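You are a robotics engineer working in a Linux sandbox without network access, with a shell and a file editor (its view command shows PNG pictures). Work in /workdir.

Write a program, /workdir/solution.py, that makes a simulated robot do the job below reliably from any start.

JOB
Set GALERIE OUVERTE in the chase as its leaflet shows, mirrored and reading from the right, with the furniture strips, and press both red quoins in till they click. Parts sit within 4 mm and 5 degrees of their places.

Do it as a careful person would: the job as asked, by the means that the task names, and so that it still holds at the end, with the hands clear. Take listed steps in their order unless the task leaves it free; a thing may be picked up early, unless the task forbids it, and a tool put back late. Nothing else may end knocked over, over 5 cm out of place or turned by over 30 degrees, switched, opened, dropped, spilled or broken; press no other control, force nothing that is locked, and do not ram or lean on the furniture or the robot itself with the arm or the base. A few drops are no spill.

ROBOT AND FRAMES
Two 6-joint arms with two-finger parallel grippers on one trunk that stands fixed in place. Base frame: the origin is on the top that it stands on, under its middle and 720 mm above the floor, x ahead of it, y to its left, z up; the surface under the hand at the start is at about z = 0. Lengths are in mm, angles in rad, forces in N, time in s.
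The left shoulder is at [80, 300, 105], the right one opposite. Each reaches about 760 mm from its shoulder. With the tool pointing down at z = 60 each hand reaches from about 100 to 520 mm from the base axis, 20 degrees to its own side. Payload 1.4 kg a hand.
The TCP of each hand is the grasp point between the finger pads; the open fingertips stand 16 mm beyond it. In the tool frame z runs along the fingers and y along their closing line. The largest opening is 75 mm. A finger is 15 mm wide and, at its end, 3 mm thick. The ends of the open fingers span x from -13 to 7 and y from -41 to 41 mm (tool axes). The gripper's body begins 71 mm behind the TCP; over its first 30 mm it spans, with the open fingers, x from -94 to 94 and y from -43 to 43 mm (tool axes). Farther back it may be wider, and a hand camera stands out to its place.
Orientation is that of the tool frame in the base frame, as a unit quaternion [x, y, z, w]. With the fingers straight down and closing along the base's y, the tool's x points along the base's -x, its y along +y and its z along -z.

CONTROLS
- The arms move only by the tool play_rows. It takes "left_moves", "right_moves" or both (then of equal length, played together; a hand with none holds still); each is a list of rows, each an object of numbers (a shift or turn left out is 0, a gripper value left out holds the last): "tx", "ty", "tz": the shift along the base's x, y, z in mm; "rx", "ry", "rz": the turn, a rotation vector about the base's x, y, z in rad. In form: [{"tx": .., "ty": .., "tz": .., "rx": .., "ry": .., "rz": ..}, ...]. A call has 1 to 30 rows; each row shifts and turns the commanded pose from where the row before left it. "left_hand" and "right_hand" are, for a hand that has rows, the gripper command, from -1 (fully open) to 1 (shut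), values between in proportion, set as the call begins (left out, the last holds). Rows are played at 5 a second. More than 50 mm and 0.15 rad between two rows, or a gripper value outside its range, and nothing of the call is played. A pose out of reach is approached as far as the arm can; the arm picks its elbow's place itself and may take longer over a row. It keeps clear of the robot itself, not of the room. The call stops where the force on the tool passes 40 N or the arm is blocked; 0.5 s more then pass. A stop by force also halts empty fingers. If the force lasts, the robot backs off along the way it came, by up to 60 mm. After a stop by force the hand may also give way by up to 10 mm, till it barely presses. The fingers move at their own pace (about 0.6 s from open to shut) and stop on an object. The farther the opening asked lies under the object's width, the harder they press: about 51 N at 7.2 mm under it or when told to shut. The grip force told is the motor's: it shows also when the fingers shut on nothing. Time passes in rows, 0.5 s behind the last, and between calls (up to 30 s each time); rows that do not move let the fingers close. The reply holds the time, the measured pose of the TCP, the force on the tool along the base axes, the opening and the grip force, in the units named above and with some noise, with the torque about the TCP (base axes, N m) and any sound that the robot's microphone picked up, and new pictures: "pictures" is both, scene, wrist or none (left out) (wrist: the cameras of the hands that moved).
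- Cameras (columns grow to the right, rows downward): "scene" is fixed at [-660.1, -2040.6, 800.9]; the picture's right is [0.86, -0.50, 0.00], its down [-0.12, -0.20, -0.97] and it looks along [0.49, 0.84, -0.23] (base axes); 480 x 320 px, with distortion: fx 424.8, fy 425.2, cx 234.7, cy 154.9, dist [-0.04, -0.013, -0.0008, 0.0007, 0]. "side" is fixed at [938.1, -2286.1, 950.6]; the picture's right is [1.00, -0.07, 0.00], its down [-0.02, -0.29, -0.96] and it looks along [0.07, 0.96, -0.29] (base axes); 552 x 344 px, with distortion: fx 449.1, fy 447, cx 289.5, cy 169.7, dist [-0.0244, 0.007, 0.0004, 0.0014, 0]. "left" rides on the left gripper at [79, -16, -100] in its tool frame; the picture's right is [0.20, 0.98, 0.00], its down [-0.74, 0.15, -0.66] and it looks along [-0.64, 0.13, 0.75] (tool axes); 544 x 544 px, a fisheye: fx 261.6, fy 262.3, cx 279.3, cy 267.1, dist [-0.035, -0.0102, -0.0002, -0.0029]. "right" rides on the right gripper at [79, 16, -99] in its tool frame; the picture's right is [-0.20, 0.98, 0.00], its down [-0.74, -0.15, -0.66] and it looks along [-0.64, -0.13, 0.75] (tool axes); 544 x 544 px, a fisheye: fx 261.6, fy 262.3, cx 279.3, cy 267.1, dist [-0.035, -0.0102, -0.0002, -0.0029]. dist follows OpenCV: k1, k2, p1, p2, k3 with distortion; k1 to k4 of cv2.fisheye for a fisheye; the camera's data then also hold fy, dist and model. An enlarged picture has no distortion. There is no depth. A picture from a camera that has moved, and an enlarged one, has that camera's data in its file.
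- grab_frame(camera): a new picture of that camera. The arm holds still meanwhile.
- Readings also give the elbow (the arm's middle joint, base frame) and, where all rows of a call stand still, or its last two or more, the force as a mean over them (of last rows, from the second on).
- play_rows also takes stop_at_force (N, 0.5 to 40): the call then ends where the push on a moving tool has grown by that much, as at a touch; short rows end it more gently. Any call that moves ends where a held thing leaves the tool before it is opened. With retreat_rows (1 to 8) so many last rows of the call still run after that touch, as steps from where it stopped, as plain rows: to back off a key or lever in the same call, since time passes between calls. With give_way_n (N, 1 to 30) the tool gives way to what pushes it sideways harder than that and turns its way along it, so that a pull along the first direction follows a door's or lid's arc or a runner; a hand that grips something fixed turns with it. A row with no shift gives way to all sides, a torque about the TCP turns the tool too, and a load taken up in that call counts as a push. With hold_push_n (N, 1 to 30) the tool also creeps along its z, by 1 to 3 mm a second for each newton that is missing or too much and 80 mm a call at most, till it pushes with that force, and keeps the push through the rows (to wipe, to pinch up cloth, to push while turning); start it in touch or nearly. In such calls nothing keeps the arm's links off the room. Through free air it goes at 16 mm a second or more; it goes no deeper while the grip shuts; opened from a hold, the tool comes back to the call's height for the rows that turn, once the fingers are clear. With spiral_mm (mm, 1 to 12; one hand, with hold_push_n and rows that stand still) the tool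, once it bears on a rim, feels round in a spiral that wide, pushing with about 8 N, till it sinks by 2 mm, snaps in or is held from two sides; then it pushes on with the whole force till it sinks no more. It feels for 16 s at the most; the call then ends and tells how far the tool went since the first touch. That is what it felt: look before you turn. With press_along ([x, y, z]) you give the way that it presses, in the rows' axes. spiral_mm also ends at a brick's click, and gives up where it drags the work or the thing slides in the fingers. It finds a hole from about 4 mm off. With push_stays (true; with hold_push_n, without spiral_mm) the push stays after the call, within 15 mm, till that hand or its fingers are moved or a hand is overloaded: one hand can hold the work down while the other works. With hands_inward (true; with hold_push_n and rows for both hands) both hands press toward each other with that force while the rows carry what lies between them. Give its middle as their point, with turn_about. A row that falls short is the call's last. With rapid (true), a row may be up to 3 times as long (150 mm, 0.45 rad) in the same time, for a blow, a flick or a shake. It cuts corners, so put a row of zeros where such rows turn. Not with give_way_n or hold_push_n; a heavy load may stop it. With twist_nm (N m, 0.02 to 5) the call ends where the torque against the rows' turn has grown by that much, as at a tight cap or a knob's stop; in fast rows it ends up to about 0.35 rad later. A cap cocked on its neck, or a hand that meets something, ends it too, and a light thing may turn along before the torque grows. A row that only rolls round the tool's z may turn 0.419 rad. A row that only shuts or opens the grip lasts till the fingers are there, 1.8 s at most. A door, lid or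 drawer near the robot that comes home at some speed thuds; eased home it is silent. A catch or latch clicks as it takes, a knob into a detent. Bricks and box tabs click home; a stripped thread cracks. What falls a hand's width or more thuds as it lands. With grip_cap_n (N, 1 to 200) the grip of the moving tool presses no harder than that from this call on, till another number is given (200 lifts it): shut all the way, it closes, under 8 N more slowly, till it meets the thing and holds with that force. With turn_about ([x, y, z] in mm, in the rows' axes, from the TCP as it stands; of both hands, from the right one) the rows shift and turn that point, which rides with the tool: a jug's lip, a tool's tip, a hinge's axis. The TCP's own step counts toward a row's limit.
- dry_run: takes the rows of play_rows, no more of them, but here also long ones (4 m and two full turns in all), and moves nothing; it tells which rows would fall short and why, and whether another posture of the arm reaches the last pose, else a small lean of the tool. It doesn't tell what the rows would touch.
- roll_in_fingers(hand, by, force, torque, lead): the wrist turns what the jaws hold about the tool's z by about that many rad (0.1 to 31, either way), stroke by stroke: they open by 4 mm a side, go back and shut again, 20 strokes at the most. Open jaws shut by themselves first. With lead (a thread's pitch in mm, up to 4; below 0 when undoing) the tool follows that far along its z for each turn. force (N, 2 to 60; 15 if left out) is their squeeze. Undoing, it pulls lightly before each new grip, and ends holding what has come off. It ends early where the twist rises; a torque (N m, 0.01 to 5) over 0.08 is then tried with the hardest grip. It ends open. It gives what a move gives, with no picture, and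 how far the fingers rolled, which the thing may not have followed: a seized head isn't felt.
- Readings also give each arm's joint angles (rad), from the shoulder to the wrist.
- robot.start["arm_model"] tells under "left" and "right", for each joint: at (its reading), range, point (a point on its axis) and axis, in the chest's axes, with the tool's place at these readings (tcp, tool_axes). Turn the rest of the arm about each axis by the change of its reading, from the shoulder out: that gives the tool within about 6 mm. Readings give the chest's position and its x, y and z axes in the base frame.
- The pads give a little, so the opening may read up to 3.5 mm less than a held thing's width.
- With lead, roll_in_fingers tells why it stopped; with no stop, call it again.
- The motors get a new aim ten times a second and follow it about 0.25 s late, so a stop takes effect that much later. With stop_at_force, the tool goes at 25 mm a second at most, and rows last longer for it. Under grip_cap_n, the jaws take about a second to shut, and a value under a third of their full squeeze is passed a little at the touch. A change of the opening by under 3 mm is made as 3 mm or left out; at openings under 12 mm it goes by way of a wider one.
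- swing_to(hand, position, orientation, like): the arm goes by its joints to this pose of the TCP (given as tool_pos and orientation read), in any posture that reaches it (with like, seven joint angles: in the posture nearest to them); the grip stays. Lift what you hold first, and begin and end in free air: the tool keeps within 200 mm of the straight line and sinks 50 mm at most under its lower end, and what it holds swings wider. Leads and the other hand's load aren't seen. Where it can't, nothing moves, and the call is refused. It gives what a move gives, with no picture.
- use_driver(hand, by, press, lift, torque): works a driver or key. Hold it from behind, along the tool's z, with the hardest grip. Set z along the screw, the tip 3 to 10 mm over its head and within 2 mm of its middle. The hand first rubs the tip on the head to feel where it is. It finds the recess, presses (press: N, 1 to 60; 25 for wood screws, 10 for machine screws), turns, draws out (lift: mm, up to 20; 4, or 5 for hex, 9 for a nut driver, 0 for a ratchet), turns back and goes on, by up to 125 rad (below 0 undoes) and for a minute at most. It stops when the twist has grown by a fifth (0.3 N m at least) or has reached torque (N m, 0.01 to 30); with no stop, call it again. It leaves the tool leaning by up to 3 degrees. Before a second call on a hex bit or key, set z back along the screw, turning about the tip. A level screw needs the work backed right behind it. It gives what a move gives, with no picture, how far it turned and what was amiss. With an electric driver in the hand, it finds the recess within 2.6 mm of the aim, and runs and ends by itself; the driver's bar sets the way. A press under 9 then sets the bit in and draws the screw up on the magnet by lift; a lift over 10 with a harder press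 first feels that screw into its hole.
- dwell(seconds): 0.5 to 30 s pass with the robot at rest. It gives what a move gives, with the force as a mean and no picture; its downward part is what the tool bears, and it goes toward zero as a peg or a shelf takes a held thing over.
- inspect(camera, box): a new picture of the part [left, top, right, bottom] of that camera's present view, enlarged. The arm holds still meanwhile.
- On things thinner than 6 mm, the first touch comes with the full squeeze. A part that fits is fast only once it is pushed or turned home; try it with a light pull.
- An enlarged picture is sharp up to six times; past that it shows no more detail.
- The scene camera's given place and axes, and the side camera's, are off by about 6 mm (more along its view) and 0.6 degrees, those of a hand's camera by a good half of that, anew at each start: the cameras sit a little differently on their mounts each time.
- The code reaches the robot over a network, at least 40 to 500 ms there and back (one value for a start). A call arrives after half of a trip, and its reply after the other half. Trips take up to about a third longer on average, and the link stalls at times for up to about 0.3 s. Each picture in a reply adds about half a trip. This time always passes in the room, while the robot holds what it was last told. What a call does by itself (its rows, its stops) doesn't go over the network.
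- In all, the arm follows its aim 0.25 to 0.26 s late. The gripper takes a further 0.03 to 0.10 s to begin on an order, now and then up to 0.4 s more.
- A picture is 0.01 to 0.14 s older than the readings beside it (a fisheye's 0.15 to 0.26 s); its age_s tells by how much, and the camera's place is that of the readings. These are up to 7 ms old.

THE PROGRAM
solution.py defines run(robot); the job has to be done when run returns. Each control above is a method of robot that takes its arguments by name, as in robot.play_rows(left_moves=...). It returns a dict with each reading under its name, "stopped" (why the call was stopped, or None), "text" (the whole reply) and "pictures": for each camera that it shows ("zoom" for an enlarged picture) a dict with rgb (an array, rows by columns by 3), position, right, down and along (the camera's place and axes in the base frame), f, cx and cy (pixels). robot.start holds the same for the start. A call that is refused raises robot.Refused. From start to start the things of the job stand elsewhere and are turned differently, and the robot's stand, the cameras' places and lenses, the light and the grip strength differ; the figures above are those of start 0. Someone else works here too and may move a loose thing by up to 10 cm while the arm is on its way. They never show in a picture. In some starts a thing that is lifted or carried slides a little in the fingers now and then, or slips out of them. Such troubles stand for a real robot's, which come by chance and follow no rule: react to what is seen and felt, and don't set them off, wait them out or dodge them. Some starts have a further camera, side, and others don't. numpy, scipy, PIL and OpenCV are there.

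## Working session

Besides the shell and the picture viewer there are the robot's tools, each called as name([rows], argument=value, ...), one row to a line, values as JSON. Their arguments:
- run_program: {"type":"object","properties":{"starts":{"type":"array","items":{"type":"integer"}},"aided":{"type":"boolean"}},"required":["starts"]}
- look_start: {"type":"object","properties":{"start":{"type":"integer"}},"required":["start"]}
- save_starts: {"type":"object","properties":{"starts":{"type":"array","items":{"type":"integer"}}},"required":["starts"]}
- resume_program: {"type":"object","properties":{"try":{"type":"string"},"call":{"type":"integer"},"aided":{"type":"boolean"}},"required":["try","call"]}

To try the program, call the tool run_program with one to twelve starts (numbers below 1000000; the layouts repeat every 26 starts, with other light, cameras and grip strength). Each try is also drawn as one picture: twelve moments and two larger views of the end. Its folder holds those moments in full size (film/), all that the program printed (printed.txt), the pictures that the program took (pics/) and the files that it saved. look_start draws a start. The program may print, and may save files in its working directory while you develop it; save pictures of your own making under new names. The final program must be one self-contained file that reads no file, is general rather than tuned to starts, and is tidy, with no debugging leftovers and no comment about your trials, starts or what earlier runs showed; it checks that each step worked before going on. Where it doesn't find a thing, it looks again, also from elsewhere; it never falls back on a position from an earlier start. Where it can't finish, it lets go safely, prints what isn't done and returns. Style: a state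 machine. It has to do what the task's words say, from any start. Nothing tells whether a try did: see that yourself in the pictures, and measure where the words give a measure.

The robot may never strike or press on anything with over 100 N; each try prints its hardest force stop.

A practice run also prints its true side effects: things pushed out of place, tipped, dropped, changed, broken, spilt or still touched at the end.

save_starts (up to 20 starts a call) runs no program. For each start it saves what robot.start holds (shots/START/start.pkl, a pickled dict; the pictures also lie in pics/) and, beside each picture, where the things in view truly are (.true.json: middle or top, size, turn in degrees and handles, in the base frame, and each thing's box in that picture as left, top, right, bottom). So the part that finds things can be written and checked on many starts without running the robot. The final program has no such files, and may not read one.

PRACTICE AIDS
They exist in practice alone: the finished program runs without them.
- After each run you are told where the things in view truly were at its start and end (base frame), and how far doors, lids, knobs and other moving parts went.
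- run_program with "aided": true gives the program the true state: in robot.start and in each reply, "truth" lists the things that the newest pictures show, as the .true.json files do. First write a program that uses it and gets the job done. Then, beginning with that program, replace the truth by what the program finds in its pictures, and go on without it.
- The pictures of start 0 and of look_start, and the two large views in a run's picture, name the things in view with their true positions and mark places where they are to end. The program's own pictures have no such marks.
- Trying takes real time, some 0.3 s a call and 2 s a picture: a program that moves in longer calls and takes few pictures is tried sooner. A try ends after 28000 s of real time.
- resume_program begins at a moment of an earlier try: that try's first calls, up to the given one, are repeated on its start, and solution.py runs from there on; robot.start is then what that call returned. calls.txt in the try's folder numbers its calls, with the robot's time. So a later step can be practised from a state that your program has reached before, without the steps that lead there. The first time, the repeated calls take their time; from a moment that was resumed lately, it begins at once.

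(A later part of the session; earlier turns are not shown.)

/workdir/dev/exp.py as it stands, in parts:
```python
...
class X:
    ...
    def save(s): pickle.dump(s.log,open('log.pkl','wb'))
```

```bash
cd /workdir/dev && cat p4_job.py
```

```text
# ---------------------------------------------------------------------------- the forme

AHEAD, RIGHTWARD, UP = np.array([(1.0, 0, 0), (0, -1.0, 0), (0, 0, 1.0)])


@dataclass(eq=False)
class Slot:
    """A part's place in the chase's frame.

    The part is lowered a little off its place, shoved against its neighbour while it is held, and
    pushed home once the finger on its far side is out.  Where it only just fits, it is shoved at
    the entry height, over the rim and with its leading edge tilted down, and lowered afterwards.
    """
    kind: str
    place: np.ndarray
    shove: np.ndarray
    push: np.ndarray
    entry: float = 0.0
    tilt: float = 0.0
    part: Thing = None
    clicked: bool = False


def forme():
    """The slots in the leaflet's order, each line reading from the right."""
    thickness, short_length, _ = BAR_SIZE["short strip"]
    far, right = HOLLOW[0] / 2, thickness - HOLLOW[1] / 2
    slots = [Slot("short strip", flat(far - short_length / 2, right - thickness / 2, FLOOR, np.pi / 2),
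                  AHEAD, RIGHTWARD)]
    for word in ("GALERIE", "OUVERTE"):
        edges = right + np.cumsum([0] + [LETTER_WIDTH[letter] for letter in word])
        slots += [Slot(letter, flat(far - LETTER_DEPTH / 2, (start + end) / 2, FLOOR), RIGHTWARD, AHEAD)
                  for letter, start, end in zip(word, edges, edges[1:])]
        slots[-1].entry = 15.0
        far -= LETTER_DEPTH + thickness
        slots.append(Slot("long strip", flat(far + thickness / 2, right + BAR_SIZE["long strip"][1] / 2, FLOOR),
                          RIGHTWARD, AHEAD, entry=12.5, tilt=0.05))
    return slots + [Slot("quoin", flat(far - BAR_SIZE["quoin"][0] / 2, seat, FLOOR), AHEAD, np.zeros(3),
                         entry=13.5, tilt=0.08) for seat in SEATS]


# ---------------------------------------------------------------------------- routes

TRAVEL_HEIGHT = 72.0    # of the empty tool
CARRY_HEIGHT = 48.0     # of a carried part's underside


@dataclass
class Route:
    """A way to move a part: hold is the tool's pose in the part's frame.  The goal lies in the
    chase's frame if the route ends in the part's slot, and else in the board's."""
    arm: Arm
    part: Thing
    hold: np.ndarray
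    opening: float
    goal: np.ndarray
    into_chase: bool


def at_height(matrix, height):
    return shifted(matrix, z=height - matrix[2, 3])


def upright(part):
    return flat(*(part.centre - UP * part.size[2] / 2), yaw_of(part.pose))


def width_held(part, hold):
    return np.abs(hold[:3, 1]) @ part.size


def holds_for(part, setting):
    """The ways to hold a part.  In the chase there is room for the fingers on two sides only."""
    across, along = [np.pi / 2, -np.pi / 2], [0.0, np.pi]
    yaws, other_yaws = (along, across) if part.kind == "quoin" else (across, along)
    tips = 7.0 if "strip" in part.kind else 10.0 if part.is_letter else 11.0
    if setting:
        clear_of_neighbour = max(0.0, 10.5 - part.size[1] / 2)
        return [flat(0, clear_of_neighbour, tips + TIP, yaw) @ DOWN for yaw in yaws]
    offsets = (0, 35, -35) if "strip" in part.kind else (0,)
    return [flat(0, offset, tips, yaw) @ turn((0, lean, 0)) @ pose(TIP * UP) @ DOWN
            for lean in (0, 0.35, -0.35) for offset in offsets
            for yaw in (yaws if "strip" in part.kind else yaws + other_yaws)]


def opening_for(scene, part, place, hold):
    """An opening with which the fingers get down beside a part at a place, or None."""
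    tool = place @ hold
    for room in (22, 14, 8):
        opening = min(width_held(part, hold) + room, FULL_OPENING)
        outlines = [apply(tool, [(x, side * (opening / 2 + y), TIP) for x in (-16, 8) for y in (0, 5)])
                    for side in (-1, 1)]
        if all(scene.is_free(outline, outline[:, 2].min() - 1, part) for outline in outlines):
            return opening
    return None


def works_at(arm, tool, margin=0.025):
    """Tells whether an arm reaches a pose and the air above it, this far from its joints' limits."""
    return arm.reaches(tool, margin) and arm.reaches(shifted(tool, z=TRAVEL_HEIGHT - 36), margin)


def setting_route(scene, arm, part, place, slot, margin=0.025):
    """The route that takes a part from a place straight to its slot, or None."""
    half_turns = (0, 1) if "strip" in part.kind else (0,)
    for hold, half_turn in itertools.product(holds_for(part, True), half_turns):
        goal = slot.place @ turn(half_turn * np.pi * UP)
        faces_well = abs(yaw_of(goal @ hold) - np.pi / 4) < 1
        if faces_well and works_at(arm, place @ hold, margin) and works_at(arm, scene.chase.pose @ goal @ hold):
            opening = opening_for(scene, part, place, hold)
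            if opening:
                return Route(arm, part, hold, opening, goal, True)
    return None


def free_places(scene, part, toward):
    """Places on the board with room around a part, those on its way to a pose first."""
    spots = apply(scene.board.pose, square_grid(BOARD_TOP * UP, 15, 25.0).reshape(-1, 3))
    yaws = np.arange(-4, 4) * np.pi / 4

    def detour(option):
        spot, yaw = option
        turning = abs(wrap(yaw - yaw_of(toward))) + 0.5 * abs(wrap(yaw - yaw_of(part.pose)))
        return length(spot - part.centre) + 1.3 * length(spot - toward[:3, 3]) + 60 * turning
    for spot, yaw in sorted(itertools.product(spots, yaws), key=detour):
        stand_in = part.at(flat(*spot, yaw))
        on_board = apply(inverse(scene.board.pose), np.c_[stand_in.footprint(12), np.zeros(4)])
        if (np.all(np.abs(on_board) < scene.board.size / 2)
                and scene.is_free(stand_in.footprint(22), BOARD_TOP + 1, part)):
            yield stand_in.pose


def passing_route(scene, arms, part, slot):
    """A route to a free place from which the right hand can set the part with ease, or None."""
    for hold, arm in itertools.product(holds_for(part, False), arms.values()):
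        opening = works_at(arm, upright(part) @ hold) and opening_for(scene, part, upright(part), hold)
        for place in free_places(scene, part, scene.chase.pose @ slot.place) if opening else []:
            if works_at(arm, place @ hold, 0.075) and setting_route(scene, arms["right"], part, place, slot, 0.075):
                return Route(arm, part, hold, opening, place, False)
    return None


# ---------------------------------------------------------------------------- the job

PARKED = {"left": flat(300, 310, 90, -0.8) @ DOWN, "right": flat(290, -270, 90, 1.0) @ DOWN}
BACK_OFF, GAP, BEYOND = 4.0, 8.5, 3.5
MOST_TRIES = 14


class Trouble(Exception):
    """A step has not gone as it should, and the job has to recover."""


class State(enum.Enum):
    FIND_BOARD = enum.auto()
    SURVEY = enum.auto()
    CHOOSE = enum.auto()
    PICK = enum.auto()
    PUT_ASIDE = enum.auto()
    SET = enum.auto()
    CHECK = enum.auto()
    PUSH = enum.auto()
    PRESS = enum.auto()
    RECOVER = enum.auto()
    FINISH = enum.auto()
    DONE = enum.auto()


class Job:
    """The state machine: each state is the method of its name, and returns the next state."""

    def __init__(self, robot):
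        self.robot = robot
        self.arms = {side: Arm(robot, side) for side in ("right", "left")}
        self.arm = self.arms["right"]
        self.scene = None
        self.slots = forme()
        self.slot = self.route = self.way = None
        self.tries = self.surveys = 0

    def step(self, state):
        try:
            return getattr(self, state.name.lower())()
        except (Trouble, self.robot.Refused) as trouble:
            print(f"{state.name}: {trouble}")
            self.tries += 1
            if state is State.FINISH:
                return State.DONE
            return State.RECOVER if self.scene and self.tries < MOST_TRIES else State.FINISH

    # ---- moving and looking

    def use(self, arm):
        """Makes an arm the working one, with the other out of its way."""
        for other in self.arms.values():
            if other is not arm and length(difference(other.tool, PARKED[other.side])[:3]) > 30:
                self.arm = other
                self.travel(PARKED[other.side])
        self.arm = arm

    def expect(self, ran):
        if self.arm.has_lost_hold():
            raise Trouble(f"the {self.arm.held.kind} has slipped out of the fingers")
        if not ran:
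            raise Trouble(self.arm.reply["stopped"] or "a pose was out of reach")

    def rise(self, height):
        if self.arm.tool[2, 3] < height - 6:
            self.expect(self.arm.fly(at_height(self.arm.tool, height), 15))

    def travel(self, tool, opening=None):
        self.rise(min(tool[2, 3], TRAVEL_HEIGHT))
        self.expect(self.arm.fly(tool, 30 if self.arm.held else 40, opening))

    def overview(self, spot, yaw):
        """Goes high over a spot with open fingers, leaning outward to spare the wrist's range."""
        outward = np.r_[spot[:2] - self.arm.pivots[0, :2], 0]
        lean = turn(0.15 * np.cross(outward, UP) / length(outward))
        for inward, height in ((0, 115), (0, 95), (30, 90), (60, 90), (100, 90)):
            place = np.r_[spot[:2], height] - inward * outward / length(outward)
            tool = pose(place) @ lean @ turn(yaw * UP) @ DOWN
            if self.arm.reaches(tool, 0.05):
                return self.travel(tool, FULL_OPENING)
        raise Trouble("there is no way to look from above")

    def creep(self, tool, pace, tolerance=None):
        """Moves slowly to a pose among the things; gives how far the tool ends from it."""
        self.expect(self.arm.move(tool, pace))
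        if tolerance:
            self.expect(self.arm.settle(tool, tolerance))
        return difference(self.arm.tool, tool)[:3]

    def view(self):
        reply = self.robot.grab_frame(camera=self.arm.side)
        return self.arm.view_in(reply["pictures"][self.arm.side])

    def look(self, unsure=None):
        """Takes a picture, and brings the scene, the tool's pose and the grip up to date."""
        arm, scene, view = self.arm, self.scene, self.view()
        held = [arm.held] if arm.held else []
        found = scene.locate(view, held, unsure or {})
        if found is None:
            raise Trouble("the picture doesn't show the things that it should")
        arm.learn(view.pose @ inverse(arm.mount))
        if arm.held:
            axes = np.abs(arm.tool[:3, :3])
            arm.held.pose = arm.tool @ arm.grip
            spreads = {view: KNOWN, arm.held: np.r_[axes @ (4, 0.6, 4), axes @ (0.012, 0.1, 0.012)]}
            found.update(fit(view, scene.things + held, spreads, (10, 6, 3, 2)))
            if found[arm.held][1] > 0.5:
                arm.grip = inverse(arm.tool) @ arm.held.pose
        scene.forget_missing(view, found)
        scene.discover(view, held)
        return view, found

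    def release(self):
        arm, part = self.arm, self.arm.held
        arm.held = None
        self.expect(arm.set_fingers(arm.width + 4))
        self.rise(TRAVEL_HEIGHT - 6)
        return part

    def missing(self):
        """The kinds of thing that are still needed and whose whereabouts are not known."""
        needed = Counter(slot.kind for slot in self.slots if not slot.part)
        return list(needed - Counter(part.kind for part in self.scene.loose)) + ["chase"] * (not self.scene.chase)

    def misplacement(self, slot):
        """How far a part is off its slot, as a shift and a turn in the chase's frame."""
        error = difference(inverse(self.scene.chase.pose) @ upright(slot.part), slot.place)
        error[5] = wrap(error[5], np.pi if "strip" in slot.kind else 2 * np.pi)
        return error

    # ---- states

    def find_board(self):
        """Finds the board with both cameras, and ties both arms to its frame."""
        read, seen = [], []
        for arm, side in zip(self.arms.values(), (-1, 1)):
            self.arm, camera = arm, None
            for x, y in ((320, 310), (320, 400), (390, 300), (300, 220)):
                self.overview(np.array([x, side * y]), 0.0)
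                view = self.view()
                eye, camera = view.eye[:2], camera_over_board(view)
                if camera is not None:
                    break
            else:
                raise Trouble("the board is not to be seen")
            read.append(complex(*eye))
            seen.append(camera)
        on_board = [complex(*camera[:2, 3]) for camera in seen]
        yaw = np.angle((read[1] - read[0]) / (on_board[1] - on_board[0]))
        middle = np.mean(read) - np.exp(1j * yaw) * np.mean(on_board)
        self.scene = Scene(MODELS["board"].at(flat(middle.real, middle.imag, 0, yaw)))
        for arm, camera in zip(self.arms.values(), seen):
            arm.learn(self.scene.board.pose @ camera @ inverse(arm.mount))
        return State.SURVEY

    def survey(self):
        """Looks over the board until all that is needed is found, from other places each time."""
        if self.surveys > 3:
            return State.FINISH
        shift, yaw = ((0, 0), (40, 0.7), (-40, -0.7), (0, 1.3))[self.surveys]
        self.surveys += 1
        for side, (x, y) in itertools.product((-1, 1), ((-45, 270), (60, 270), (35, 130), (-45, 90))):
            if self.missing():
                self.use(self.arms["right" if side < 0 else "left"])
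                self.overview(apply(self.scene.board.pose, (x, side * (y + shift), 0)), -side * yaw)
                self.look()
        return State.CHOOSE

    def choose(self):
        """Picks the next slot, a part for it and the way to bring it there."""
        scene = self.scene
        self.slot = next((slot for slot in self.slots if not slot.part), None)
        if self.slot is None:
            return State.PRESS
        if not scene.chase:
            return State.SURVEY
        parts = sorted((part for part in scene.loose if part.kind == self.slot.kind),
                       key=lambda part: length(part.centre - scene.chase.centre))
        routes = itertools.chain(
            (setting_route(scene, self.arms["right"], part, upright(part), self.slot) for part in parts),
            (passing_route(scene, self.arms, part, self.slot) for part in parts))
        self.route = next(filter(None, routes), None)
        if self.route:
            self.surveys = 0
            return State.PICK
        return State.SURVEY if self.missing() else State.FINISH

    def pick(self):
        route, scene, part = self.route, self.scene, self.route.part
        self.use(route.arm)
        arm, planned = self.arm, upright(part)
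        self.travel(shifted(planned @ route.hold, z=TRAVEL_HEIGHT - BOARD_TOP - 26), route.opening)
        view, found = self.look({part: SLID})
        if part not in scene.loose or length(difference(upright(part), planned) * (1, 1, 1, 0, 0, 60)) > 8:
            raise Trouble(f"the {part.kind} is not where it was")
        if part.is_letter:
            others = [thing for thing in scene.things if thing is not part]
            _, read = search(view, others, list(LETTER_WIDTH), part.pose[:3, 3], 8)
            flipped = abs(wrap(yaw_of(read.pose) - yaw_of(part.pose))) > 1 and part.kind not in TWO_WAYS_ALIKE
            if read.kind != part.kind or flipped:
                scene.add(read)
                raise Trouble(f"what was taken for an upright {part.kind} reads otherwise")
        if not opening_for(scene, part, upright(part), route.hold):
            raise Trouble(f"there is no room for the fingers at the {part.kind}")
        miss = self.creep(upright(part) @ route.hold, 12, (1.5, 1.5, 1.5))
        if length(miss) > 5:
            raise Trouble(f"the fingers don't get down beside the {part.kind}")
        arm.width = width_held(part, route.hold)
        self.expect(arm.set_fingers(0))
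        if abs(arm.opening + 0.7 - arm.width) > 2.5:
            self.expect(arm.set_fingers(route.opening))
            raise Trouble(f"the fingers have not shut on the {part.kind}")
        squared = difference(inverse(arm.tool) @ part.pose, inverse(route.hold)) * (1, 0, 1, 0, 1, 0)
        arm.held, arm.grip = part, nudged(inverse(route.hold), squared)
        scene.loose.remove(part)
        return State.SET if route.into_chase else State.PUT_ASIDE

    def put_aside(self):
        arm, goal = self.arm, self.route.goal
        self.travel(at_height(goal, CARRY_HEIGHT) @ inverse(arm.grip))
        self.look()
        if not self.scene.is_free(arm.held.at(goal).footprint(15), BOARD_TOP + 1, None):
            self.route.goal = self.place_nearby()
            raise Trouble("the place on the board is taken")
        if self.creep(goal @ inverse(arm.grip), 12, (3, 3, 1.5))[2] > 5:
            raise Trouble(f"the {arm.held.kind} doesn't get down to the board")
        part = self.release()
        part.pose = flat(*part.pose[:2, 3], BOARD_TOP, yaw_of(part.pose))
        self.scene.add(part)
        return State.CHOOSE

    def place_nearby(self):
        arm = self.arm
        for place in free_places(self.scene, arm.held, arm.held.pose):
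            if works_at(arm, place @ inverse(arm.grip)):
                return place
        raise Trouble("there is no free place on the board")

    def set(self):
        """Lowers the held part beside its slot, shoves it against its neighbour and lets go."""
        arm, scene, slot = self.arm, self.scene, self.slot

        def tool(shove, height, tilt=0.0):
            step = np.r_[shove * slot.shove - GAP * slot.push + height * UP, tilt * np.cross(UP, slot.shove)]
            return scene.chase.pose @ nudged(self.route.goal, step) @ inverse(arm.grip)
        if scene.chase:
            planned = tool(-BACK_OFF, CARRY_HEIGHT - BOARD_TOP - FLOOR)
            self.travel(planned)
            self.look()
        if not scene.chase:
            self.route.goal, self.route.into_chase = self.place_nearby(), False
            return State.PUT_ASIDE
        before = self.slots[self.slots.index(slot) - 1]
        in_line = arm.held.is_letter and before.kind in LETTER_WIDTH
        back = BACK_OFF + (max(0.0, -self.misplacement(before)[:3] @ slot.shove) if in_line else 0.0)
        self.creep(tool(-back, LETTER_HEIGHT + 3, slot.tilt), 12, (1.2, 1.2, 3))
        if self.creep(tool(-back, slot.entry + 0.5, slot.tilt), 9, (1.5, 1.5, 1.5 if slot.entry else 3))[2] > 5:
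            raise Trouble(f"the {slot.kind} meets something on its way down")
        self.creep(tool(BEYOND, slot.entry + 0.5, slot.tilt), 4)
        if slot.entry and self.creep(tool(BEYOND - 1, -1.5), 5, (9, 9, 5))[2] > 7.5:
            raise Trouble(f"the {slot.kind} doesn't go in")
        slot.part = self.release()
        slot.part.pose = at_height(upright(slot.part), BOARD_TOP + FLOOR)
        scene.set.append(slot.part)
        return State.CHECK

    def check(self):
        """Looks how the part lies: it is at home, or wants a push, or has to be taken up again."""
        slot, scene, part = self.slot, self.scene, self.slot.part
        view, found = self.look({part: ASKEW})
        if not scene.chase:
            raise Trouble("the chase is not where it was")
        corners = apply(part.pose, part.at(np.eye(4)).footprint() @ np.eye(2, 3))
        is_down = found[part][1] > 0.5 and corners[:, 2].max() < BOARD_TOP + FLOOR + 8
        if is_down:
            part.pose = at_height(upright(part), BOARD_TOP + FLOOR + (QUOIN_PROUD if part.kind == "quoin" else 0))
            fit(view, scene.things, {view: KNOWN, part: SLID}, (4, 3, 2))
        error = self.misplacement(slot)
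        lags = [-error[:3] @ way for way in (slot.shove, slot.push)]
        if part.kind == "quoin":
            is_home = is_down and abs(error[0]) < 2.8 and abs(error[1]) < 1.6 and abs(error[5]) < 0.06
        else:
            is_home = is_down and lags[0] < 2.8 and lags[1] < 1.6 and length(error[:2]) < 3.2 and abs(error[5]) < 0.045
        if is_home:
            self.tries = 0
            return State.CHOOSE
        self.tries += 1
        if self.tries >= MOST_TRIES:
            return State.FINISH
        if is_down and part.kind != "quoin" and length(error[:2]) < 18 and abs(error[5]) < 0.25:
            self.way = slot.shove if lags[0] > 2.8 and not slot.entry else slot.push
            return State.PUSH
        self.reopen(slot, found[part][1] > 0.5)
        return State.CHOOSE

    def reopen(self, slot, is_seen):
        self.scene.set.remove(slot.part)
        if is_seen:
            self.scene.add(slot.part)
        slot.part = None

    def push(self):
        """Pushes the part along a way to its stop, with the flat of the shut fingertips."""
        slot, part, way = self.slot, self.slot.part, self.way
        error = self.misplacement(slot)[:3] * (1, 1, 0)
        lag = -error @ way
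        face = slot.place[:3, 3] + error - way * (np.abs(way @ slot.place[:3, :3]) @ part.size / 2)
        room = np.abs(way[:2]) @ HOLLOW / 2 + face @ way

        def tool(advance, height):
            yaw = np.arctan2(way[1], way[0]) + np.pi / 2
            return self.scene.chase.pose @ flat(*(face + advance * way + (height + TIP) * UP), yaw) @ DOWN
        start = -min(11.0, room / 2)
        self.travel(tool(start, LETTER_HEIGHT + 8), 0)
        if room < 20:
            self.creep(tool(start, LETTER_HEIGHT + 2), 9, (1.2, 3, 3))
        if self.creep(tool(start, 7), 9, (2.5, 2.5, 2))[2] > 8:
            raise Trouble(f"the fingertips don't get down beside the {part.kind}")
        self.creep(tool(lag - 5 + BEYOND, 7), 5)
        part.pose = shifted(part.pose, *(lag * self.scene.chase.pose[:3, :3] @ way))
        self.creep(tool(lag - 5 - BACK_OFF, 8), 10)
        self.rise(TRAVEL_HEIGHT)
        return State.CHECK

    def press(self):
        """Presses a quoin down, harder step by step, until it clicks."""
        self.slot = slot = next((slot for slot in self.slots if slot.kind == "quoin" and not slot.clicked), None)
        if slot is None:
            return State.FINISH
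        self.use(self.arms["right"])
        arm, quoin = self.arm, slot.part

        def tool(height):
            return upright(quoin) @ flat(0, 0, quoin.size[2] + TIP + height, np.pi / 2) @ DOWN
        self.travel(tool(22), 0)
        self.look()
        self.creep(tool(5), 8, (1.5, 1.5, 3))
        arm.heard = ""
        for depth in range(10, 60, 4):
            ran = arm.move(tool(-depth), 4)
            if arm.heard or not ran or arm.force[2] > 37:
                break
        if not ran:
            arm.aim = shifted(arm.aim, z=-5)
        self.expect(arm.move(tool(0), 12))
        self.travel(tool(35))
        slot.clicked = any(sound in arm.heard for sound in ("snap", "click"))
        if slot.clicked:
            self.tries = 0
            return State.PRESS
        self.reopen(slot, True)
        raise Trouble("the quoin has not clicked")

    def recover(self):
        """Gets the hand out from among the things, looks, and takes the job up again."""
        arm = self.arm
        if arm.has_lost_hold():
            arm.held = None
        if arm.held:
            self.rise(arm.tool[2, 3] + CARRY_HEIGHT - arm.held.pose[2, 3])
            return State.SET if self.route.into_chase else State.PUT_ASIDE
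        self.rise(TRAVEL_HEIGHT)
        self.overview(arm.tool[:3, 3], yaw_of(arm.tool))
        self.look()
        return State.CHECK if self.slot and self.slot.part and self.scene.chase else State.CHOOSE

    def finish(self):
        """Puts down what is held, takes a last look, draws both hands back and tells what is undone."""
        if self.arm.held and not self.arm.has_lost_hold():
            self.route.goal = self.place_nearby()
            self.put_aside()
        self.arm.held = None
        for arm in self.arms.values():
            self.arm = arm
            self.travel(shifted(PARKED[arm.side], z=30), FULL_OPENING)
        return State.DONE

    def undone(self):
        faults = [f"the {slot.kind} (part {number}) is not set" for number, slot in enumerate(self.slots, 1)
                  if not slot.part]
        return faults + ["a quoin has not clicked" for slot in self.slots if slot.kind == "quoin" and not slot.clicked]


def run(robot):
    job, state = Job(robot), State.FIND_BOARD
    while state is not State.DONE:
        state = job.step(state)
    print("Not done: " + "; ".join(job.undone()) if job.undone() else "The forme is set and locked.")
```

```bash
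cd /workdir/dev && cat wrap.py dbg.py mont.py t_det.py t_plan.py; cat ../solution.py; ls ../shots | head -50; head -c 600 glyphs.txt
```

```text
"""dev wrapper: logging, look dumps, checkpoints"""
from harness import *
from dbg import *
import time,traceback
N={'look':0}
def install(robot):
    Job=M.Job
    for name in('creep','travel','rise'):
        def mk(name,f):
            def g(s,target,*a,**k):
                n=robot.n
                try: return f(s,target,*a,**k)
                finally:
                    A=s.arm
                    if robot.n>n and name!='rise': print('    %-6s c%d(%d) %s err'%(name,robot.n,robot.n-n,A.side[0]),(difference(A.tool,target)*DEG).round(1),'aim-rd',difference(A.aim,A.read)[:3].round(1),'F',A.force,'w',A.opening)
            return g
        setattr(Job,name,mk(name,getattr(Job,name)))
    look0=Job.look; view0=Job.view
    def view(s):
        v=view0(s); s._v=v; N['look']+=1; A=s.arm
        sc=s.scene
        d=dict(pic=v.picture,pose=v.pose,mount=A.mount,opening=A.opening,side=A.side,read=A.read,joints=A.joints,call=robot.n,
               things=[(t.kind,t.pose,RESTING if t is not sc.board else KNOWN) for t in sc.things] if sc else [],held=(A.held.kind,A.tool@A.grip) if A.held else None,nset=len(sc.set) if sc else 0)
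        pickle.dump(d,open('l%03d.pkl'%robot.n,'wb')); return v
    def look(s,unsure=None):
        A=s.arm; before=A.tool; old={t:t.pose for t in s.scene.things}; g0=A.grip; t0=time.process_time()
        v,q=look0(s,unsure); n=sum(a for a,b in q.values())
        print('  look c%d n %d %.2f innov'%(robot.n,n,sum(a*b for a,b in q.values())/n),(difference(A.tool,before)*DEG).round(1),'%.1fs'%(time.process_time()-t0),
              'low:',['%s %d %.2f'%(t.kind,a,b) for t,(a,b) in q.items() if a>30 and b<.6])
        if A.held: print('     held',A.held.kind,np.array(q[A.held]),(difference(A.grip,g0)*DEG).round(1))
        for t in unsure or{}: print('     unsure',t.kind,np.array(q[t]),(difference(t.pose,old[t])*DEG).round(1))
        for t in s.scene.things:
            if t not in old: print('     NEW',t.kind,t.pose[:3,3].round(0),'%.0f'%np.degrees(yaw_of(t.pose)))
        for t in old:
            if t not in s.scene.things: print('     GONE',t.kind,t.pose[:3,3].round(0),np.array(q[t]))
        cv2.imwrite('v%03d.jpg'%robot.n,draw(v,s.scene.things+([A.held] if A.held else []))[...,::-1])
        return v,q
    Job.view=view; Job.look=look
def run(robot,ck=None,upto=None):
    robot=Proxy(robot,0); install(robot)
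    if ck:
        job,state,robot.n=load(ck,robot)
        for a in job.arms.values(): a.take(robot.start)
    else: job,state=M.Job(robot),State.FIND_BOARD
    while state is not State.DONE:
        job._v=None
        for a in job.arms.values(): a.reply={k:v for k,v in a.reply.items() if k!='pictures'}
        if state in(State.CHOOSE,State.SET,State.RECOVER,State.PRESS,State.CHECK): dump((job,state,robot.n),'ck%03d_%s.pkl'%(robot.n,state.name),robot)
        t0=time.process_time(); old=state
        print('== %s c%d t%.0f'%(state.name,robot.n,robot.t),(job.slot.kind,job.slots.index(job.slot)) if job.slot and state is not State.CHOOSE else '')
        state=job.step(state)
        if old is State.CHOOSE and state is State.PICK:
            r=job.route; print('   route',r.arm.side,r.part.kind,r.part.pose[:2,3].round(),'toolyaw %.0f'%np.degrees(yaw_of(r.part.pose@r.hold)),'open',r.opening,'chase' if r.into_chase else ('aside',r.goal[:2,3].round(),round(np.degrees(yaw_of(r.goal)))),'%.1fs'%(time.process_time()-t0))
        if old is State.CHECK and job.slot.part and job.scene.chase: print('   off slot',(job.misplacement(job.slot)*DEG).round(1))
        if upto and state is State.CHOOSE and sum(s.part is not None for s in job.slots)>=upto: break
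    print('RESULT',job.undone() or 'all done','t %.0f'%robot.t)
import sys, pickle; sys.path.insert(0,'/workdir/dev')
import main as M
from main import *
np.set_printoptions(precision=2,suppress=True,linewidth=200)
def campose(p):
    R=np.array([p['right'],p['down'],p['along']],float).T
    U,_,V=np.linalg.svd(R); return pose(p['position'],U@V)
def toolpose(r,h): return pose(r[h+'_tool_pos'],Rotation.from_quat(r[h+'_orientation']).as_matrix())
def mkview(e):
    p=list(e['r']['pictures'].values())[0]; C=campose(p); h=e['hand']; Tl=toolpose(e['last'],h)
    m=inverse(Tl)@C; mi=inverse(m); mi[:3,3]={'right':(-1.52,-4.8,129.5),'left':(-3.5,-4.95,124.7)}[h]; v=View(p,C,inverse(mi),e['last'][h+'_grip_width']); v.mount=inverse(mi); v.read=C.copy(); v.tool=Tl; v.q=np.array(e['last'][h+'_joint angles']); v.hand=h
    return v
def draw(v,things,s=2,wanted=None,mask=True):
    im=cv2.resize(v.picture['rgb'],None,fx=s,fy=s,interpolation=cv2.INTER_CUBIC).copy()
    if mask:
        cs,_=cv2.findContours(cv2.resize(v.clear,None,fx=s,fy=s,interpolation=cv2.INTER_NEAREST),cv2.RETR_LIST,cv2.CHAIN_APPROX_NONE)
        cv2.drawContours(im,cs,-1,(0,120,255),1)
    o,P,px,n,ch,w=expected_edges(v,things,wanted or things)
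    if len(o):
        pl,me=find_edges(v,px,n,ch,2)
        ok=((np.abs(pl)<1)&(me>0.15)).any(1)
        for u,k in zip(px,ok):
            c=np.round((u+0.5)*s-0.5).astype(int); im[c[1]:c[1]+2,c[0]:c[0]+2]=(0,255,0) if k else (255,0,255)
    return im[::-1,::-1]
def mont(I,c,o='/tmp/m.png',s=1):
    I=[cv2.resize(i,None,fx=s,fy=s,interpolation=cv2.INTER_AREA) for i in I]; I+=[I[0]*0]*(-len(I)%c)
    cv2.imwrite(o,np.vstack([np.hstack(I[i:i+c]) for i in range(0,len(I),c)])[...,::-1])
def rect(v,z,x0,x1,y0,y1,s):
    xs=np.arange(x1,x0,-1/s); ys=np.arange(y1,y0,-1/s); X,Y=np.meshgrid(xs,ys,indexing='ij')
    uv=v.project(np.c_[X.ravel(),Y.ravel(),np.full(X.size,z)]).astype(np.float32).reshape(*X.shape,2)
    return cv2.remap(v.picture['rgb'],uv[...,0],uv[...,1],cv2.INTER_CUBIC)
D=np.radians
START0=[('G',229,-344,-3),('A',307,251,0),('L',309,-344,3),('E',389,-344,-1),('R',227,251,2),('I',229,-404,-2),('E',387,316,1),('O',308,-284,-2),('U',387,251,1),('V',227,316,-3),('E',307,316,0),('R',388,-284,3),('T',228,-284,-1),('E',309,-404,2),('long strip',423,96,0),('long strip',423,-134,0),('short strip',473,216,0),('chase',288,-114,0),('quoin',459,-284,0),('quoin',459,-374,0)]
def world0(): return [Thing(k,flat(x,y,12,D(a))) for k,x,y,a in START0]+[Thing('board',flat(347.3,-43.3,0))]
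FIX=np.zeros(6); CAM=np.array([8,8,8,.06,.06,.06])
def loadlook(f):
    d=pickle.load(open(f,'rb')); v=View(d['pic'],d['pose'],d['mount'],d['opening'])
    W=[Thing(k,p) for k,p,_ in d['things']]; sp={t:s for t,(_,_,s) in zip(W,d['things']) if s is not None}; sp[v]=np.array([3,3,3,.02,.02,.02]); v.d=d
    return v,W,sp
DEG=np.array([1,1,1,57.3,57.3,57.3])
import sys
from PIL import Image, ImageDraw
out=sys.argv[1]; cols=int(sys.argv[2]); rot=int(sys.argv[3]); fs=sys.argv[4:]
ims=[Image.open(f).convert('RGB').rotate(rot) for f in fs]
w=max(i.width for i in ims); h=max(i.height for i in ims)
M=Image.new('RGB',(w*cols,h*((len(ims)+cols-1)//cols)))
for k,i in enumerate(ims):
    ImageDraw.Draw(i).text((2,2),fs[k].split('/')[-1],fill=(255,255,0))
    M.paste(i,(w*(k%cols),h*(k//cols)))
M.save(out)
from dbg import *
import time,json
def truth(s):
    j=json.load(open('/workdir/shots/%d/pics/000_scene.true.json'%s)); return j
I=[]
for s in map(int,sys.argv[1:]):
    st=pickle.load(open('/workdir/shots/%d/start.pkl'%s,'rb'))
    for h in('right','left'):
        t0=time.time()
        p=st['pictures'][h]; C=camera_pose(p); m=inverse(toolpose(st,h))@C; v=View(p,C,m,75)
        g,b=search(v,[],['board'],(*v.eye[:2],0),450)
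        q=fit(v,[b],{v:np.array([.1,.1,8,.07,.07,.001]),b:np.array([30,30,0,0,0,.1])},(30,20,12,8,5,3))
        print(s,h,'board',b.pose[:2,3],np.degrees(yaw_of(b.pose)).round(1),q[b],difference(v.pose,C)*DEG,'t %.1f'%(time.time()-t0))
        W=[b]
        for spot,area in strange_spots(v,W):
            t0=time.time()
            t,g,si,sh,vis=identify(v,W,spot,area)
            print('    ',spot[:2],area,t.kind,t.pose[:2,3],np.degrees(yaw_of(t.pose)).round(1),'gain %.0f (%.1f) sight %.0f share %.2f vis %.2f t %.1f'%(g,g/t.size[0]/t.size[1],si,sh,vis,time.time()-t0))
            if sh>.5 and vis>.8: W.append(t)
        I.append(draw(v,W,1))
mont(I,2)
from dbg import *
import time,json
class Rb: pass
rng=np.random.default_rng(0)
for s in map(int,sys.argv[1:]):
    r=Rb(); r.start=pickle.load(open('/workdir/shots/%d/start.pkl'%s,'rb')); job=Job(r)
    import glob
    tr={}
    for f in glob.glob('/workdir/shots/%d/pics/*.true.json'%s):
        j=json.load(open(f))
        for t in (j if isinstance(j,list) else j['things']):
            if 'chase' in t['name']: tr=t
    c=tr['centre']; F=flat(c[0],c[1],0,D(tr['yaw']+90))@inverse(flat(288,-114,0))
    W=world0()
    for t in W: t.pose=F@t.pose
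    sc=job.scene=Scene(W[-1]); sc.chase=[t for t in W if t.kind=='chase'][0]; sc.loose=[t for t in W[:-1] if t is not sc.chase]
    out=[]; t0=time.time()
    while True:
        st=job.choose()
        if st is not State.PICK: break
        R=job.route
        if R.into_chase: R.part.pose=sc.chase.pose@R.goal; sc.loose.remove(R.part); sc.set.append(R.part); job.slot.part=R.part; out.append(R.part.kind[:5])
        else:
            lean=np.degrees(np.arccos(-R.hold[2,2])); out.append('[%s%s%s %d,%d,%d]'%(R.arm.side[0],' lean' if lean>5 else '',' off' if abs(R.hold[1,3])>20 else '',*R.goal[:2,3],np.degrees(yaw_of(R.goal)))); R.part.pose=R.goal
    print(s,c,st.name,'%.1fs'%(time.time()-t0),' '.join(out))
import sys; sys.path.insert(0,'/workdir/dev')
import wrap
def run(robot): wrap.run(robot)
0
1
10
11
12
13
14
15
16
17
18
19
2
20
21
22
23
24
25
26
27
3
4
5
6
7
8
9
# Outlines of the mirrored faces as x y pairs in tenths of a mm, with the ink on the left hand.
GLYPHS = {
    "G": ["51 124 51 29 94 26 111 13 111 -12 94 -23 -92 -22 -107 -7 -107 14 -95 26 -69 29 -69 8 6 8 6 143 "
          "-67 143 -69 124 -171 124 -186 92 -196 54 -201 2 -197 -36 -180 -73 -151 -104 -109 -127 -60 -139 0 "
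          "-143 62 -138 117 -124 151 -105 177 -77 196 -36 201 13 196 61 186 98 167 124"],
    "A": ["-113 138 -114 154 -201 154 -201 -2 -113 -2 -112 22 -74 17 -74 -35 -113 -39 -114 -17 -201 -17 "
          "-201 -154 -114 -154 -113 -137 201 -72 201 71",
          "91 -9 -17 
```

```bash
cd /workdir/runs/016_start0 && ls | head -30; ls | wc -l; grep -E "^[A-Z_]+:|NEW|GONE|!!|off slot|route" printed.txt | head -120
```

```text
calls.txt
ck023_CHOOSE.pkl
ck037_CHOOSE.pkl
ck048_CHOOSE.pkl
ck057_SET.pkl
ck065_CHECK.pkl
ck072_CHECK.pkl
ck073_CHOOSE.pkl
ck078_SET.pkl
ck087_CHECK.pkl
ck094_CHECK.pkl
ck095_CHOOSE.pkl
ck108_CHOOSE.pkl
ck115_SET.pkl
ck124_CHECK.pkl
ck131_CHECK.pkl
ck132_CHOOSE.pkl
ck137_SET.pkl
ck147_CHECK.pkl
ck154_CHECK.pkl
ck155_CHOOSE.pkl
ck160_SET.pkl
ck169_CHECK.pkl
ck176_CHECK.pkl
ck177_CHOOSE.pkl
ck182_SET.pkl
ck191_CHECK.pkl
ck198_CHECK.pkl
ck199_CHOOSE.pkl
ck204_SET.pkl
308
     NEW quoin [ 462. -378.   12.] 0
     NEW long strip [ 426. -217.   12.] 0
     NEW E [ 311. -407.   12.] 2
     NEW O [ 311. -286.   12.] -2
     NEW I [ 231. -408.   12.] -2
     NEW E [ 392. -347.   12.] -1
     NEW G [ 231. -347.   12.] -3
     NEW L [ 311. -347.   12.] 3
     NEW T [ 231. -286.   12.] -1
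     NEW chase [ 291. -116.   12.] -0
     NEW R [ 391. -287.   12.] 3
     NEW long strip [426. -11.  12.] 0
     NEW E [309. 313.  12.] 0
     NEW V [230. 313.  12.] -3
     NEW A [309. 248.  12.] -0
     NEW U [389. 248.  12.] 1
     NEW R [229. 248.  12.] 2
     NEW long strip [425.  93.  12.] 0
     GONE long strip [425. -11.  12.] [200.85   0.69]
     NEW E [389. 313.  12.] 1
     NEW long strip [ 425. -139.   12.] 0
     GONE long strip [ 426. -217.   12.] [110.17   0.78]
     NEW quoin [ 462. -287.   12.] 0
     NEW short strip [474. 212.  12.] 0
   route left short strip [474. 212.] toolyaw -90 open 39.00000000000003 ('aside', array([300.,  53.]), 90) 0.2s
   route right short strip [299.  54.] toolyaw -0 open 39.00000000000003 chase 0.0s
   off slot [-0.5 10.5 -0.   0.  -0.  -0.2]
   off slot [-0.3  0.3 -0.   0.  -0.   0.1]
   route right G [ 230. -348.] toolyaw 87 open 64.0 chase 0.0s
   off slot [-7.5  0.2 -0.   0.  -0.   0.2]
   off slot [ 0.2 -0.  -0.   0.  -0.   0. ]
   route left A [310. 248.] toolyaw -90 open 64.0 ('aside', array([275.,  52.]), 0) 0.2s
   route right A [274.  53.] toolyaw 90 open 64.0 chase 0.0s
   off slot [-7.9  1.3 -0.   0.  -0.   0.7]
   off slot [ 0.2  0.9 -0.   0.  -0.  -0. ]
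   route right L [ 311. -347.] toolyaw 93 open 64.0 chase 0.0s
   off slot [-9.7  0.6  0.   0.  -0.   0.3]
   off slot [ 0.2  0.6  0.   0.  -0.   0.4]
   route right E [ 391. -347.] toolyaw 89 open 64.0 chase 0.0s
   off slot [-9.   0.8  0.   0.  -0.   0.6]
   off slot [ 0.1  0.7  0.   0.  -0.   0.8]
   route right R [ 390. -287.] toolyaw 93 open 64.0 chase 0.0s
   off slot [-8.3  0.5  0.   0.  -0.   0.2]
   off slot [ 0.2  0.5  0.   0.  -0.  -0.2]
   route right I [ 229. -407.] toolyaw 88 open 64.0 chase 0.0s
   off slot [-7.9  1.   0.   0.  -0.   0.3]
   off slot [ 0.2  0.7  0.   0.  -0.   0.1]
   route right E [ 310. -407.] toolyaw 92 open 64.0 chase 0.0s
   off slot [-7.2  0.7  0.   0.  -0.  -0.2]
   off slot [ 0.1  0.3  0.   0.  -0.   0.1]
   route right long strip [ 425. -137.] toolyaw 90 open 39.00000000000004 chase 0.0s
   off slot [-9.4  0.8  0.   0.   0.   0.9]
   off slot [-0.3  0.8  0.   0.   0.   0.5]
   route right O [ 310. -286.] toolyaw 88 open 64.0 chase 0.0s
   off slot [-8.2  0.2 -0.   0.   0.   0.2]
   off slot [ 0.4 -0.1 -0.   0.   0.   0.1]
   route left U [390. 247.] toolyaw -89 open 64.0 ('aside', array([250.,  52.]), 0) 0.3s
   route right U [250.  52.] toolyaw 90 open 64.0 chase 0.0s
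   off slot [-8.1  0.1 -0.   0.   0.  -0. ]
   off slot [ 0.2  0.  -0.   0.   0.   0.1]
   route left V [229. 312.] toolyaw 87 open 64.0 ('aside', array([250.,  52.]), -90) 0.9s
   route right V [249.  53.] toolyaw 0 open 64.0 chase 0.0s
   off slot [-6.3  1.8 -0.   0.   0.  -0.4]
   off slot [ 0.1  1.5 -0.   0.  -0.   0.1]
   route left E [310. 313.] toolyaw -90 open 64.0 ('aside', array([250.,  52.]), 0) 0.2s
   route right E [249.  52.] toolyaw 90 open 64.0 chase 0.0s
   off slot [-8.8  0.5  0.   0.  -0.   0.2]
   off slot [ 0.1  0.4  0.   0.  -0.   0.3]
   route left R [230. 247.] toolyaw -88 open 64.0 ('aside', array([250.,  52.]), 0) 0.2s
   route right R [250.  52.] toolyaw 90 open 64.0 chase 0.0s
   off slot [-7.6  0.4  0.   0.  -0.   0.4]
   off slot [ 0.2  0.2  0.   0.  -0.  -0. ]
   route right T [ 230. -287.] toolyaw 89 open 64.0 chase 0.0s
   off slot [-8.7  1.1  0.   0.   0.   0.7]
   off slot [0.1 0.4 0.  0.  0.  0.1]
   route left E [390. 312.] toolyaw -89 open 64.0 ('aside', array([250.,  52.]), 0) 0.3s
   route right E [250.  53.] toolyaw 90 open 64.0 chase 0.0s
   off slot [-8.8  0.8  0.   0.   0.  -0. ]
   off slot [0.1 0.4 0.  0.  0.  0.1]
   route left long strip [426.  94.] toolyaw -90 open 39.00000000000004 ('aside', array([300.,  53.]), 90) 1.2s
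   route right long strip [299.  54.] toolyaw 0 open 39.00000000000004 chase 0.0s
   off slot [-5.1  0.8  0.   0.  -0.  -0.7]
   off slot [-0.4  0.8  0.  -0.   0.   0.5]
   route right quoin [ 462. -286.] toolyaw 0 open 72.0 chase 0.0s
   off slot [-1.8  0.4  2.2  0.  -0.  -0.9]
   route right quoin [ 461. -378.] toolyaw 0 open 72.0 chase 0.0s
   off slot [-1.7  0.1  2.2  0.  -0.  -0. ]
   !! call 610 heard: snap
   !! call 620 heard: snap
```

```bash
cd /workdir/runs/016_start0 && sed -n 1,70p printed.txt; ls l0[0-2]*.pkl; cat /workdir/dev/harness.py; tail -30 printed.txt
```

```text
== FIND_BOARD c0 t0 
    travel c1(1) r err [-0.1  1.4  0.4  0.1  0.3  0. ] aim-rd [ 0.1 -1.  -0.3] F [1.8 0.2 1. ] w 74.9
    travel c3(1) r err [-2.3  0.9  0.   0.2  0.2  0. ] aim-rd [ 1.8 -0.7  0. ] F [-0.8  1.  -1.4] w 74.9
    travel c5(1) l err [-0.9 -1.7 -2.3 -0.2  0.3  0.2] aim-rd [0.6 1.2 1.6] F [4.3 0.5 1.9] w 74.9
== SURVEY c6 t6 
    travel c7(1) r err [ 3.6 -1.5 -1.5 -0.2 -0.3 -0.2] aim-rd [-2.9  1.2  1.3] F [-2.6  1.1 -1.7] w 74.9
  look c8 n 136 1.00 innov [-2.3 -0.2 -0.5 -0.1 -0.7  0.1] 14.5s low: []
     NEW quoin [ 462. -378.   12.] 0
     NEW long strip [ 426. -217.   12.] 0
     NEW E [ 311. -407.   12.] 2
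     NEW O [ 311. -286.   12.] -2
     NEW I [ 231. -408.   12.] -2
     NEW E [ 392. -347.   12.] -1
     NEW G [ 231. -347.   12.] -3
     NEW L [ 311. -347.   12.] 3
     NEW T [ 231. -286.   12.] -1
     NEW chase [ 291. -116.   12.] -0
    travel c9(1) r err [-0.4 -0.3  2.1 -0.3 -0.3  0.1] aim-rd [ 0.3  0.3 -1.7] F [ 0.6  0.4 -0.6] w 74.9
  look c10 n 1008 0.85 innov [-0.  -2.  -3.1 -0.  -0.  -0.1] 4.1s low: ['long strip 292 0.52']
     NEW R [ 391. -287.   12.] 3
    travel c11(1) r err [ 1.6 -1.2  1.1  0.1 -0.3  0.2] aim-rd [-1.4  1.  -0.9] F [-0.6 -1.   0.1] w 74.9
  look c12 n 1223 0.87 innov [-1.1  1.8  0.4 -0.1 -0.5 -0.1] 4.2s low: ['long strip 267 0.58']
     NEW long strip [426. -11.  12.] 0
    travel c13(1) r err [ 2.8 -0.1 -0.9 -0.3  0.1  0.2] aim-rd [-2.5  0.1  0.8] F [2.  0.7 0.7] w 74.9
  look c14 n 1698 0.88 innov [-1.3  0.4 -1.  -0.  -0.5  0.1] 1.7s low: []
    travel c15(1) r err [ 0.4  1.7 -0.7  0.4  0.4 -0.3] aim-rd [-0.4 -1.5  0.6] F [2.3 0.9 0.9] w 74.9
    travel c16(1) l err [-0.6 -0.3 -1.4  0.1  0.5 -0.4] aim-rd [0.5 0.3 1.1] F [1.4 0.8 0.2] w 74.9
  look c17 n 469 0.84 innov [4.1 3.9 1.6 0.8 0.8 0.4] 8.9s low: []
     NEW E [309. 313.  12.] 0
     NEW V [230. 313.  12.] -3
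     NEW A [309. 248.  12.] -0
     NEW U [389. 248.  12.] 1
     NEW R [229. 248.  12.] 2
     NEW long strip [425.  93.  12.] 0
     GONE long strip [425. -11.  12.] [200.85   0.69]
    travel c18(1) l err [ 0.5  1.4  1.1 -0.1 -0.5  0. ] aim-rd [-0.4 -1.2 -1. ] F [ 0.  -0.6 -0.2] w 74.9
  look c19 n 698 0.96 innov [-0.3 -2.9  0.3  0.3  0.3 -0.2] 4.0s low: []
     NEW E [389. 313.  12.] 1
    travel c20(1) l err [-0.8 -0.6  0.  -0.1 -0.4 -0.1] aim-rd [ 0.7  0.6 -0.1] F [-4.1  2.9 -1.4] w 74.9
  look c21 n 1044 0.95 innov [ 0.8  1.8 -2.4  0.7  0.3  0.1] 2.8s low: []
     NEW long strip [ 425. -139.   12.] 0
     GONE long strip [ 426. -217.   12.] [110.17   0.78]
    travel c22(1) l err [0.5 1.4 0.3 0.5 0.1 0. ] aim-rd [-0.4 -1.3 -0.2] F [0.8 0.  0. ] w 74.9
  look c23 n 1401 0.95 innov [ 1.8 -0.4 -0.7  0.5  0.1  0.1] 0.2s low: []
== CHOOSE c23 t64 
== SURVEY c23 t64 ('short strip', 0)
    travel c24(1) l err [-1.4 -1.7  1.6 -0.4  0.5 -0.1] aim-rd [ 1.2  1.5 -1.3] F [ 2.1 -1.1  0.8] w 74.9
    travel c25(1) r err [-0.9  0.5 -1.3  0.1  0.7  0. ] aim-rd [ 0.8 -0.4  1.1] F [2.6 0.4 0.2] w 74.9
  look c26 n 1295 0.97 innov [-1.5  0.1 -1.6  0.3 -0.5  0.3] 1.4s low: []
     NEW quoin [ 462. -287.   12.] 0
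    travel c27(1) r err [ 0.7 -3.1 -0.2 -0.2 -0.4 -0.2] aim-rd [-0.6  2.7  0.2] F [-2.  -0.5 -1.9] w 74.9
  look c28 n 1211 0.98 innov [ 0.4 -1.9 -0.5  0.1  0.  -0. ] 0.2s low: []
    travel c29(1) r err [-0.8 -0.2 -3.  -0.2  0.2  0.2] aim-rd [0.7 0.1 2.6] F [-0.7 -0.4 -0.5] w 74.9
  look c30 n 1344 0.94 innov [-0.1 -0.5  1.  -0.1 -0.2 -0.1] 0.2s low: []
    travel c31(1) r err [ 1.  -1.1 -0.4 -0.2  0.2 -0.1] aim-rd [-0.9  1.   0.3] F [1.4 0.7 0.5] w 74.9
  look c32 n 1639 0.95 innov [ 0.2 -0.6 -0.9  0.1 -0.4 -0. ] 0.2s low: []
    travel c33(1) r err [ 1.2  2.7  0.5  0.1 -0.4 -0.3] aim-rd [-1.1 -2.3 -0.5] F [1.9 0.5 0.4] w 74.9
    travel c34(1) l err [-0.6  0.  -0.6 -0.5  0.4  0. ] aim-rd [ 0.5 -0.1  0.6] F [ 2.2 -0.1 -0.1] w 74.9
  look c35 n 1107 0.93 innov [ 2.1  0.8  1.3 -0.2  0.1  0.1] 1.3s low: []
    travel c36(1) l err [ 0.8 -1.8  0.9 -0.2 -0.2 -0.1] aim-rd [-0.7  1.7 -0.9] F [-4.8  0.9 -4.3] w 74.9
  look c37 n 789 0.96 innov [ 0.4 -0.9 -0.3  0.1 -0.1 -0. ] 1.3s low: []
     NEW short strip [474. 212.  12.] 0
== CHOOSE c37 t83 
   route left short strip [474. 212.] toolyaw -90 open 39.00000000000003 ('aside', array([300.,  53.]), 90) 0.2s
== PICK c37 t83 ('short strip', 0)
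    travel c38(1) l err [ 0.6  0.8  0.2 -0.3 -0.5  0.4] aim-rd [-0.5 -0.7 -0.3] F [-2.1  0.5 -0.7] w 39.1
  look c39 n 550 0.94 innov [ 0.2  3.2 -1.5 -0.2  0.1  0.3] 0.1s low: []
     unsure short strip [147.85   0.98] [ 0.2  0.  -0.   0.  -0.  -0. ]
    creep  c40(1) l err [ 0.6  0.9 -0.4 -0.1  0.1  0.1] aim-rd [-0.6 -1.   0.4] F [2.1 0.8 0.8] w 39.1
== PUT_ASIDE c41 t90 ('short strip', 0)
l002.pkl
l004.pkl
l006.pkl
l008.pkl
l010.pkl
l012.pkl
l014.pkl
l017.pkl
l019.pkl
l021.pkl
l023.pkl
l026.pkl
l028.pkl
import sys,pickle,time,os
sys.path.insert(0,'/workdir/dev')
import numpy as np, cv2
class Proxy:
    """counts calls, keeps a log"""
    def __init__(s,robot,n=0): s._r=robot; s.n=n; s.start=robot.start; s.Refused=robot.Refused; s.t=robot.start.get('time_s',0)
    def __getattr__(s,k):
        f=getattr(s._r,k)
        def g(**kw):
            r=f(**kw); s.n+=1; s.t=r.get('time_s',s.t)
            if r.get('stopped') or 'out of reach' in r['text']: print('   !! call',s.n,k,'STOPPED',r['stopped'],[l for l in r['text'].split('\n') if 'reach' in l])
            for l in r['text'].split('\n'):
                if 'heard' in l.lower(): print('   !! call',s.n,l)
            s.last=r
            return r
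        return g
def dump(obj,name,robot):
    class P(pickle.Pickler):
        def persistent_id(s,o): return 'robot' if o is robot else None
    with open(name,'wb') as f: P(f).dump(obj)
def load(name,robot):
    class U(pickle.Unpickler):
        def persistent_load(s,i): return robot
    with open(name,'rb') as f: return U(f).load()
== SET c589 t856 ('quoin', 18)
    travel c591(2) r err [ 1.2 -0.6  0.4 -0.1 -0.2 -0.1] aim-rd [-1.   0.5 -0.3] F [-2.3 -3.8 -3. ] w 49.0
  look c592 n 1439 0.86 innov [-0.1  2.1 -0.5  0.1 -0.4  0.2] 1.9s low: []
     held quoin [96.    0.73] [-1.2 -0.2  0.3  0.1  1.  -0.1]
    creep  c593(1) r err [ 1.  -0.5  0.7 -0.1 -0.3  0.3] aim-rd [-1.   0.5 -0.6] F [-1.9 -0.2 -1.6] w 49.0
    creep  c594(1) r err [ 0.7 -0.6  1.3 -0.2 -0.2  0.3] aim-rd [-0.7  0.6 -1.3] F [-0.6  1.  -0.1] w 49.0
    creep  c595(1) r err [-2.6 -2.  -0.6 -0.7  0.3  0.2] aim-rd [2.6 2.  0.5] F [-2.8 -1.3 -2. ] w 49.0
    creep  c597(2) r err [-1.5 -0.2  1.9  0.1  0.5  0. ] aim-rd [ 3.4 -0.2 -4.4] F [1.4 1.4 2.9] w 49.0
== CHECK c599 t873 ('quoin', 18)
  look c600 n 1421 0.83 innov [-0.4  0.7  0.1  0.1 -0.   0. ] 0.3s low: []
     unsure quoin [91.91  0.97] [-1.8 -0.   1.9 -0.6 -0.9 -0.4]
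   off slot [-1.7  0.1  2.2  0.  -0.  -0. ]
== CHOOSE c600 t873 
== PRESS c600 t873 
    travel c602(2) r err [ 1.1  1.7  2.1  0.1 -0.2 -0. ] aim-rd [-1.  -1.4 -1.8] F [ 0.5  0.7 -0.8] w 0.0
  look c603 n 1272 0.79 innov [1.5 0.1 0.1 0.1 0.1 0.1] 2.0s low: ['long strip 41 0.48']
    creep  c604(1) r err [-0.9  0.8  2.3  0.1  0.1  0.1] aim-rd [ 0.9 -0.7 -2.3] F [-0.5  0.8  0.6] w 0.0
   !! call 610 heard: snap
    travel c613(2) r err [ 0.7 -1.1  0.4  0.1 -0.3 -0. ] aim-rd [-0.6  0.9 -0.3] F [-1.1 -1.3 -1.5] w 0.0
== PRESS c613 t894 ('quoin', 17)
    travel c614(1) r err [ 0.8 -2.1  2.7 -0.1 -0.3 -0.3] aim-rd [-0.7  1.9 -2.3] F [3.5 1.7 0.1] w 0.0
  look c615 n 1767 0.90 innov [ 2.7 -1.4  0.   0.1  0.1 -0. ] 0.3s low: ['long strip 144 0.54']
    creep  c617(2) r err [ 0.8  0.2 -0.1 -0.  -0.1 -0.2] aim-rd [-1.5  1.3 -3.8] F [ 0.3 -0.4  1.2] w 0.0
   !! call 620 heard: snap
    travel c623(2) r err [-0.2 -0.5 -2.  -0.1 -0.1 -0.2] aim-rd [0.2 0.4 1.7] F [ 0.4 -1.1 -0.1] w 0.0
== PRESS c623 t907 ('quoin', 18)
== FINISH c623 t907 
    travel c624(1) r err [-0.3  0.7 -1.  -0.2 -0.  -0.2] aim-rd [ 0.3 -0.6  0.8] F [-0.3  0.4 -1.1] w 74.9
    travel c625(1) l err [-0.7  1.3 -0.4 -0.3  0.4  0.2] aim-rd [ 0.6 -1.3  0.4] F [ 0.1 -1.  -2.2] w 74.9
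RESULT all done t 911
```

```bash
cd /workdir/runs/016_start0 && python3 /workdir/dev/mont.py /tmp/m.png 2 0 v008.jpg v010.jpg v012.jpg v014.jpg && python3 -c "
from PIL import Image
i=Image.open('/tmp/m.png'); i.resize((1500,1500)).save('/tmp/m.png')"
```

```text
(no output)
```

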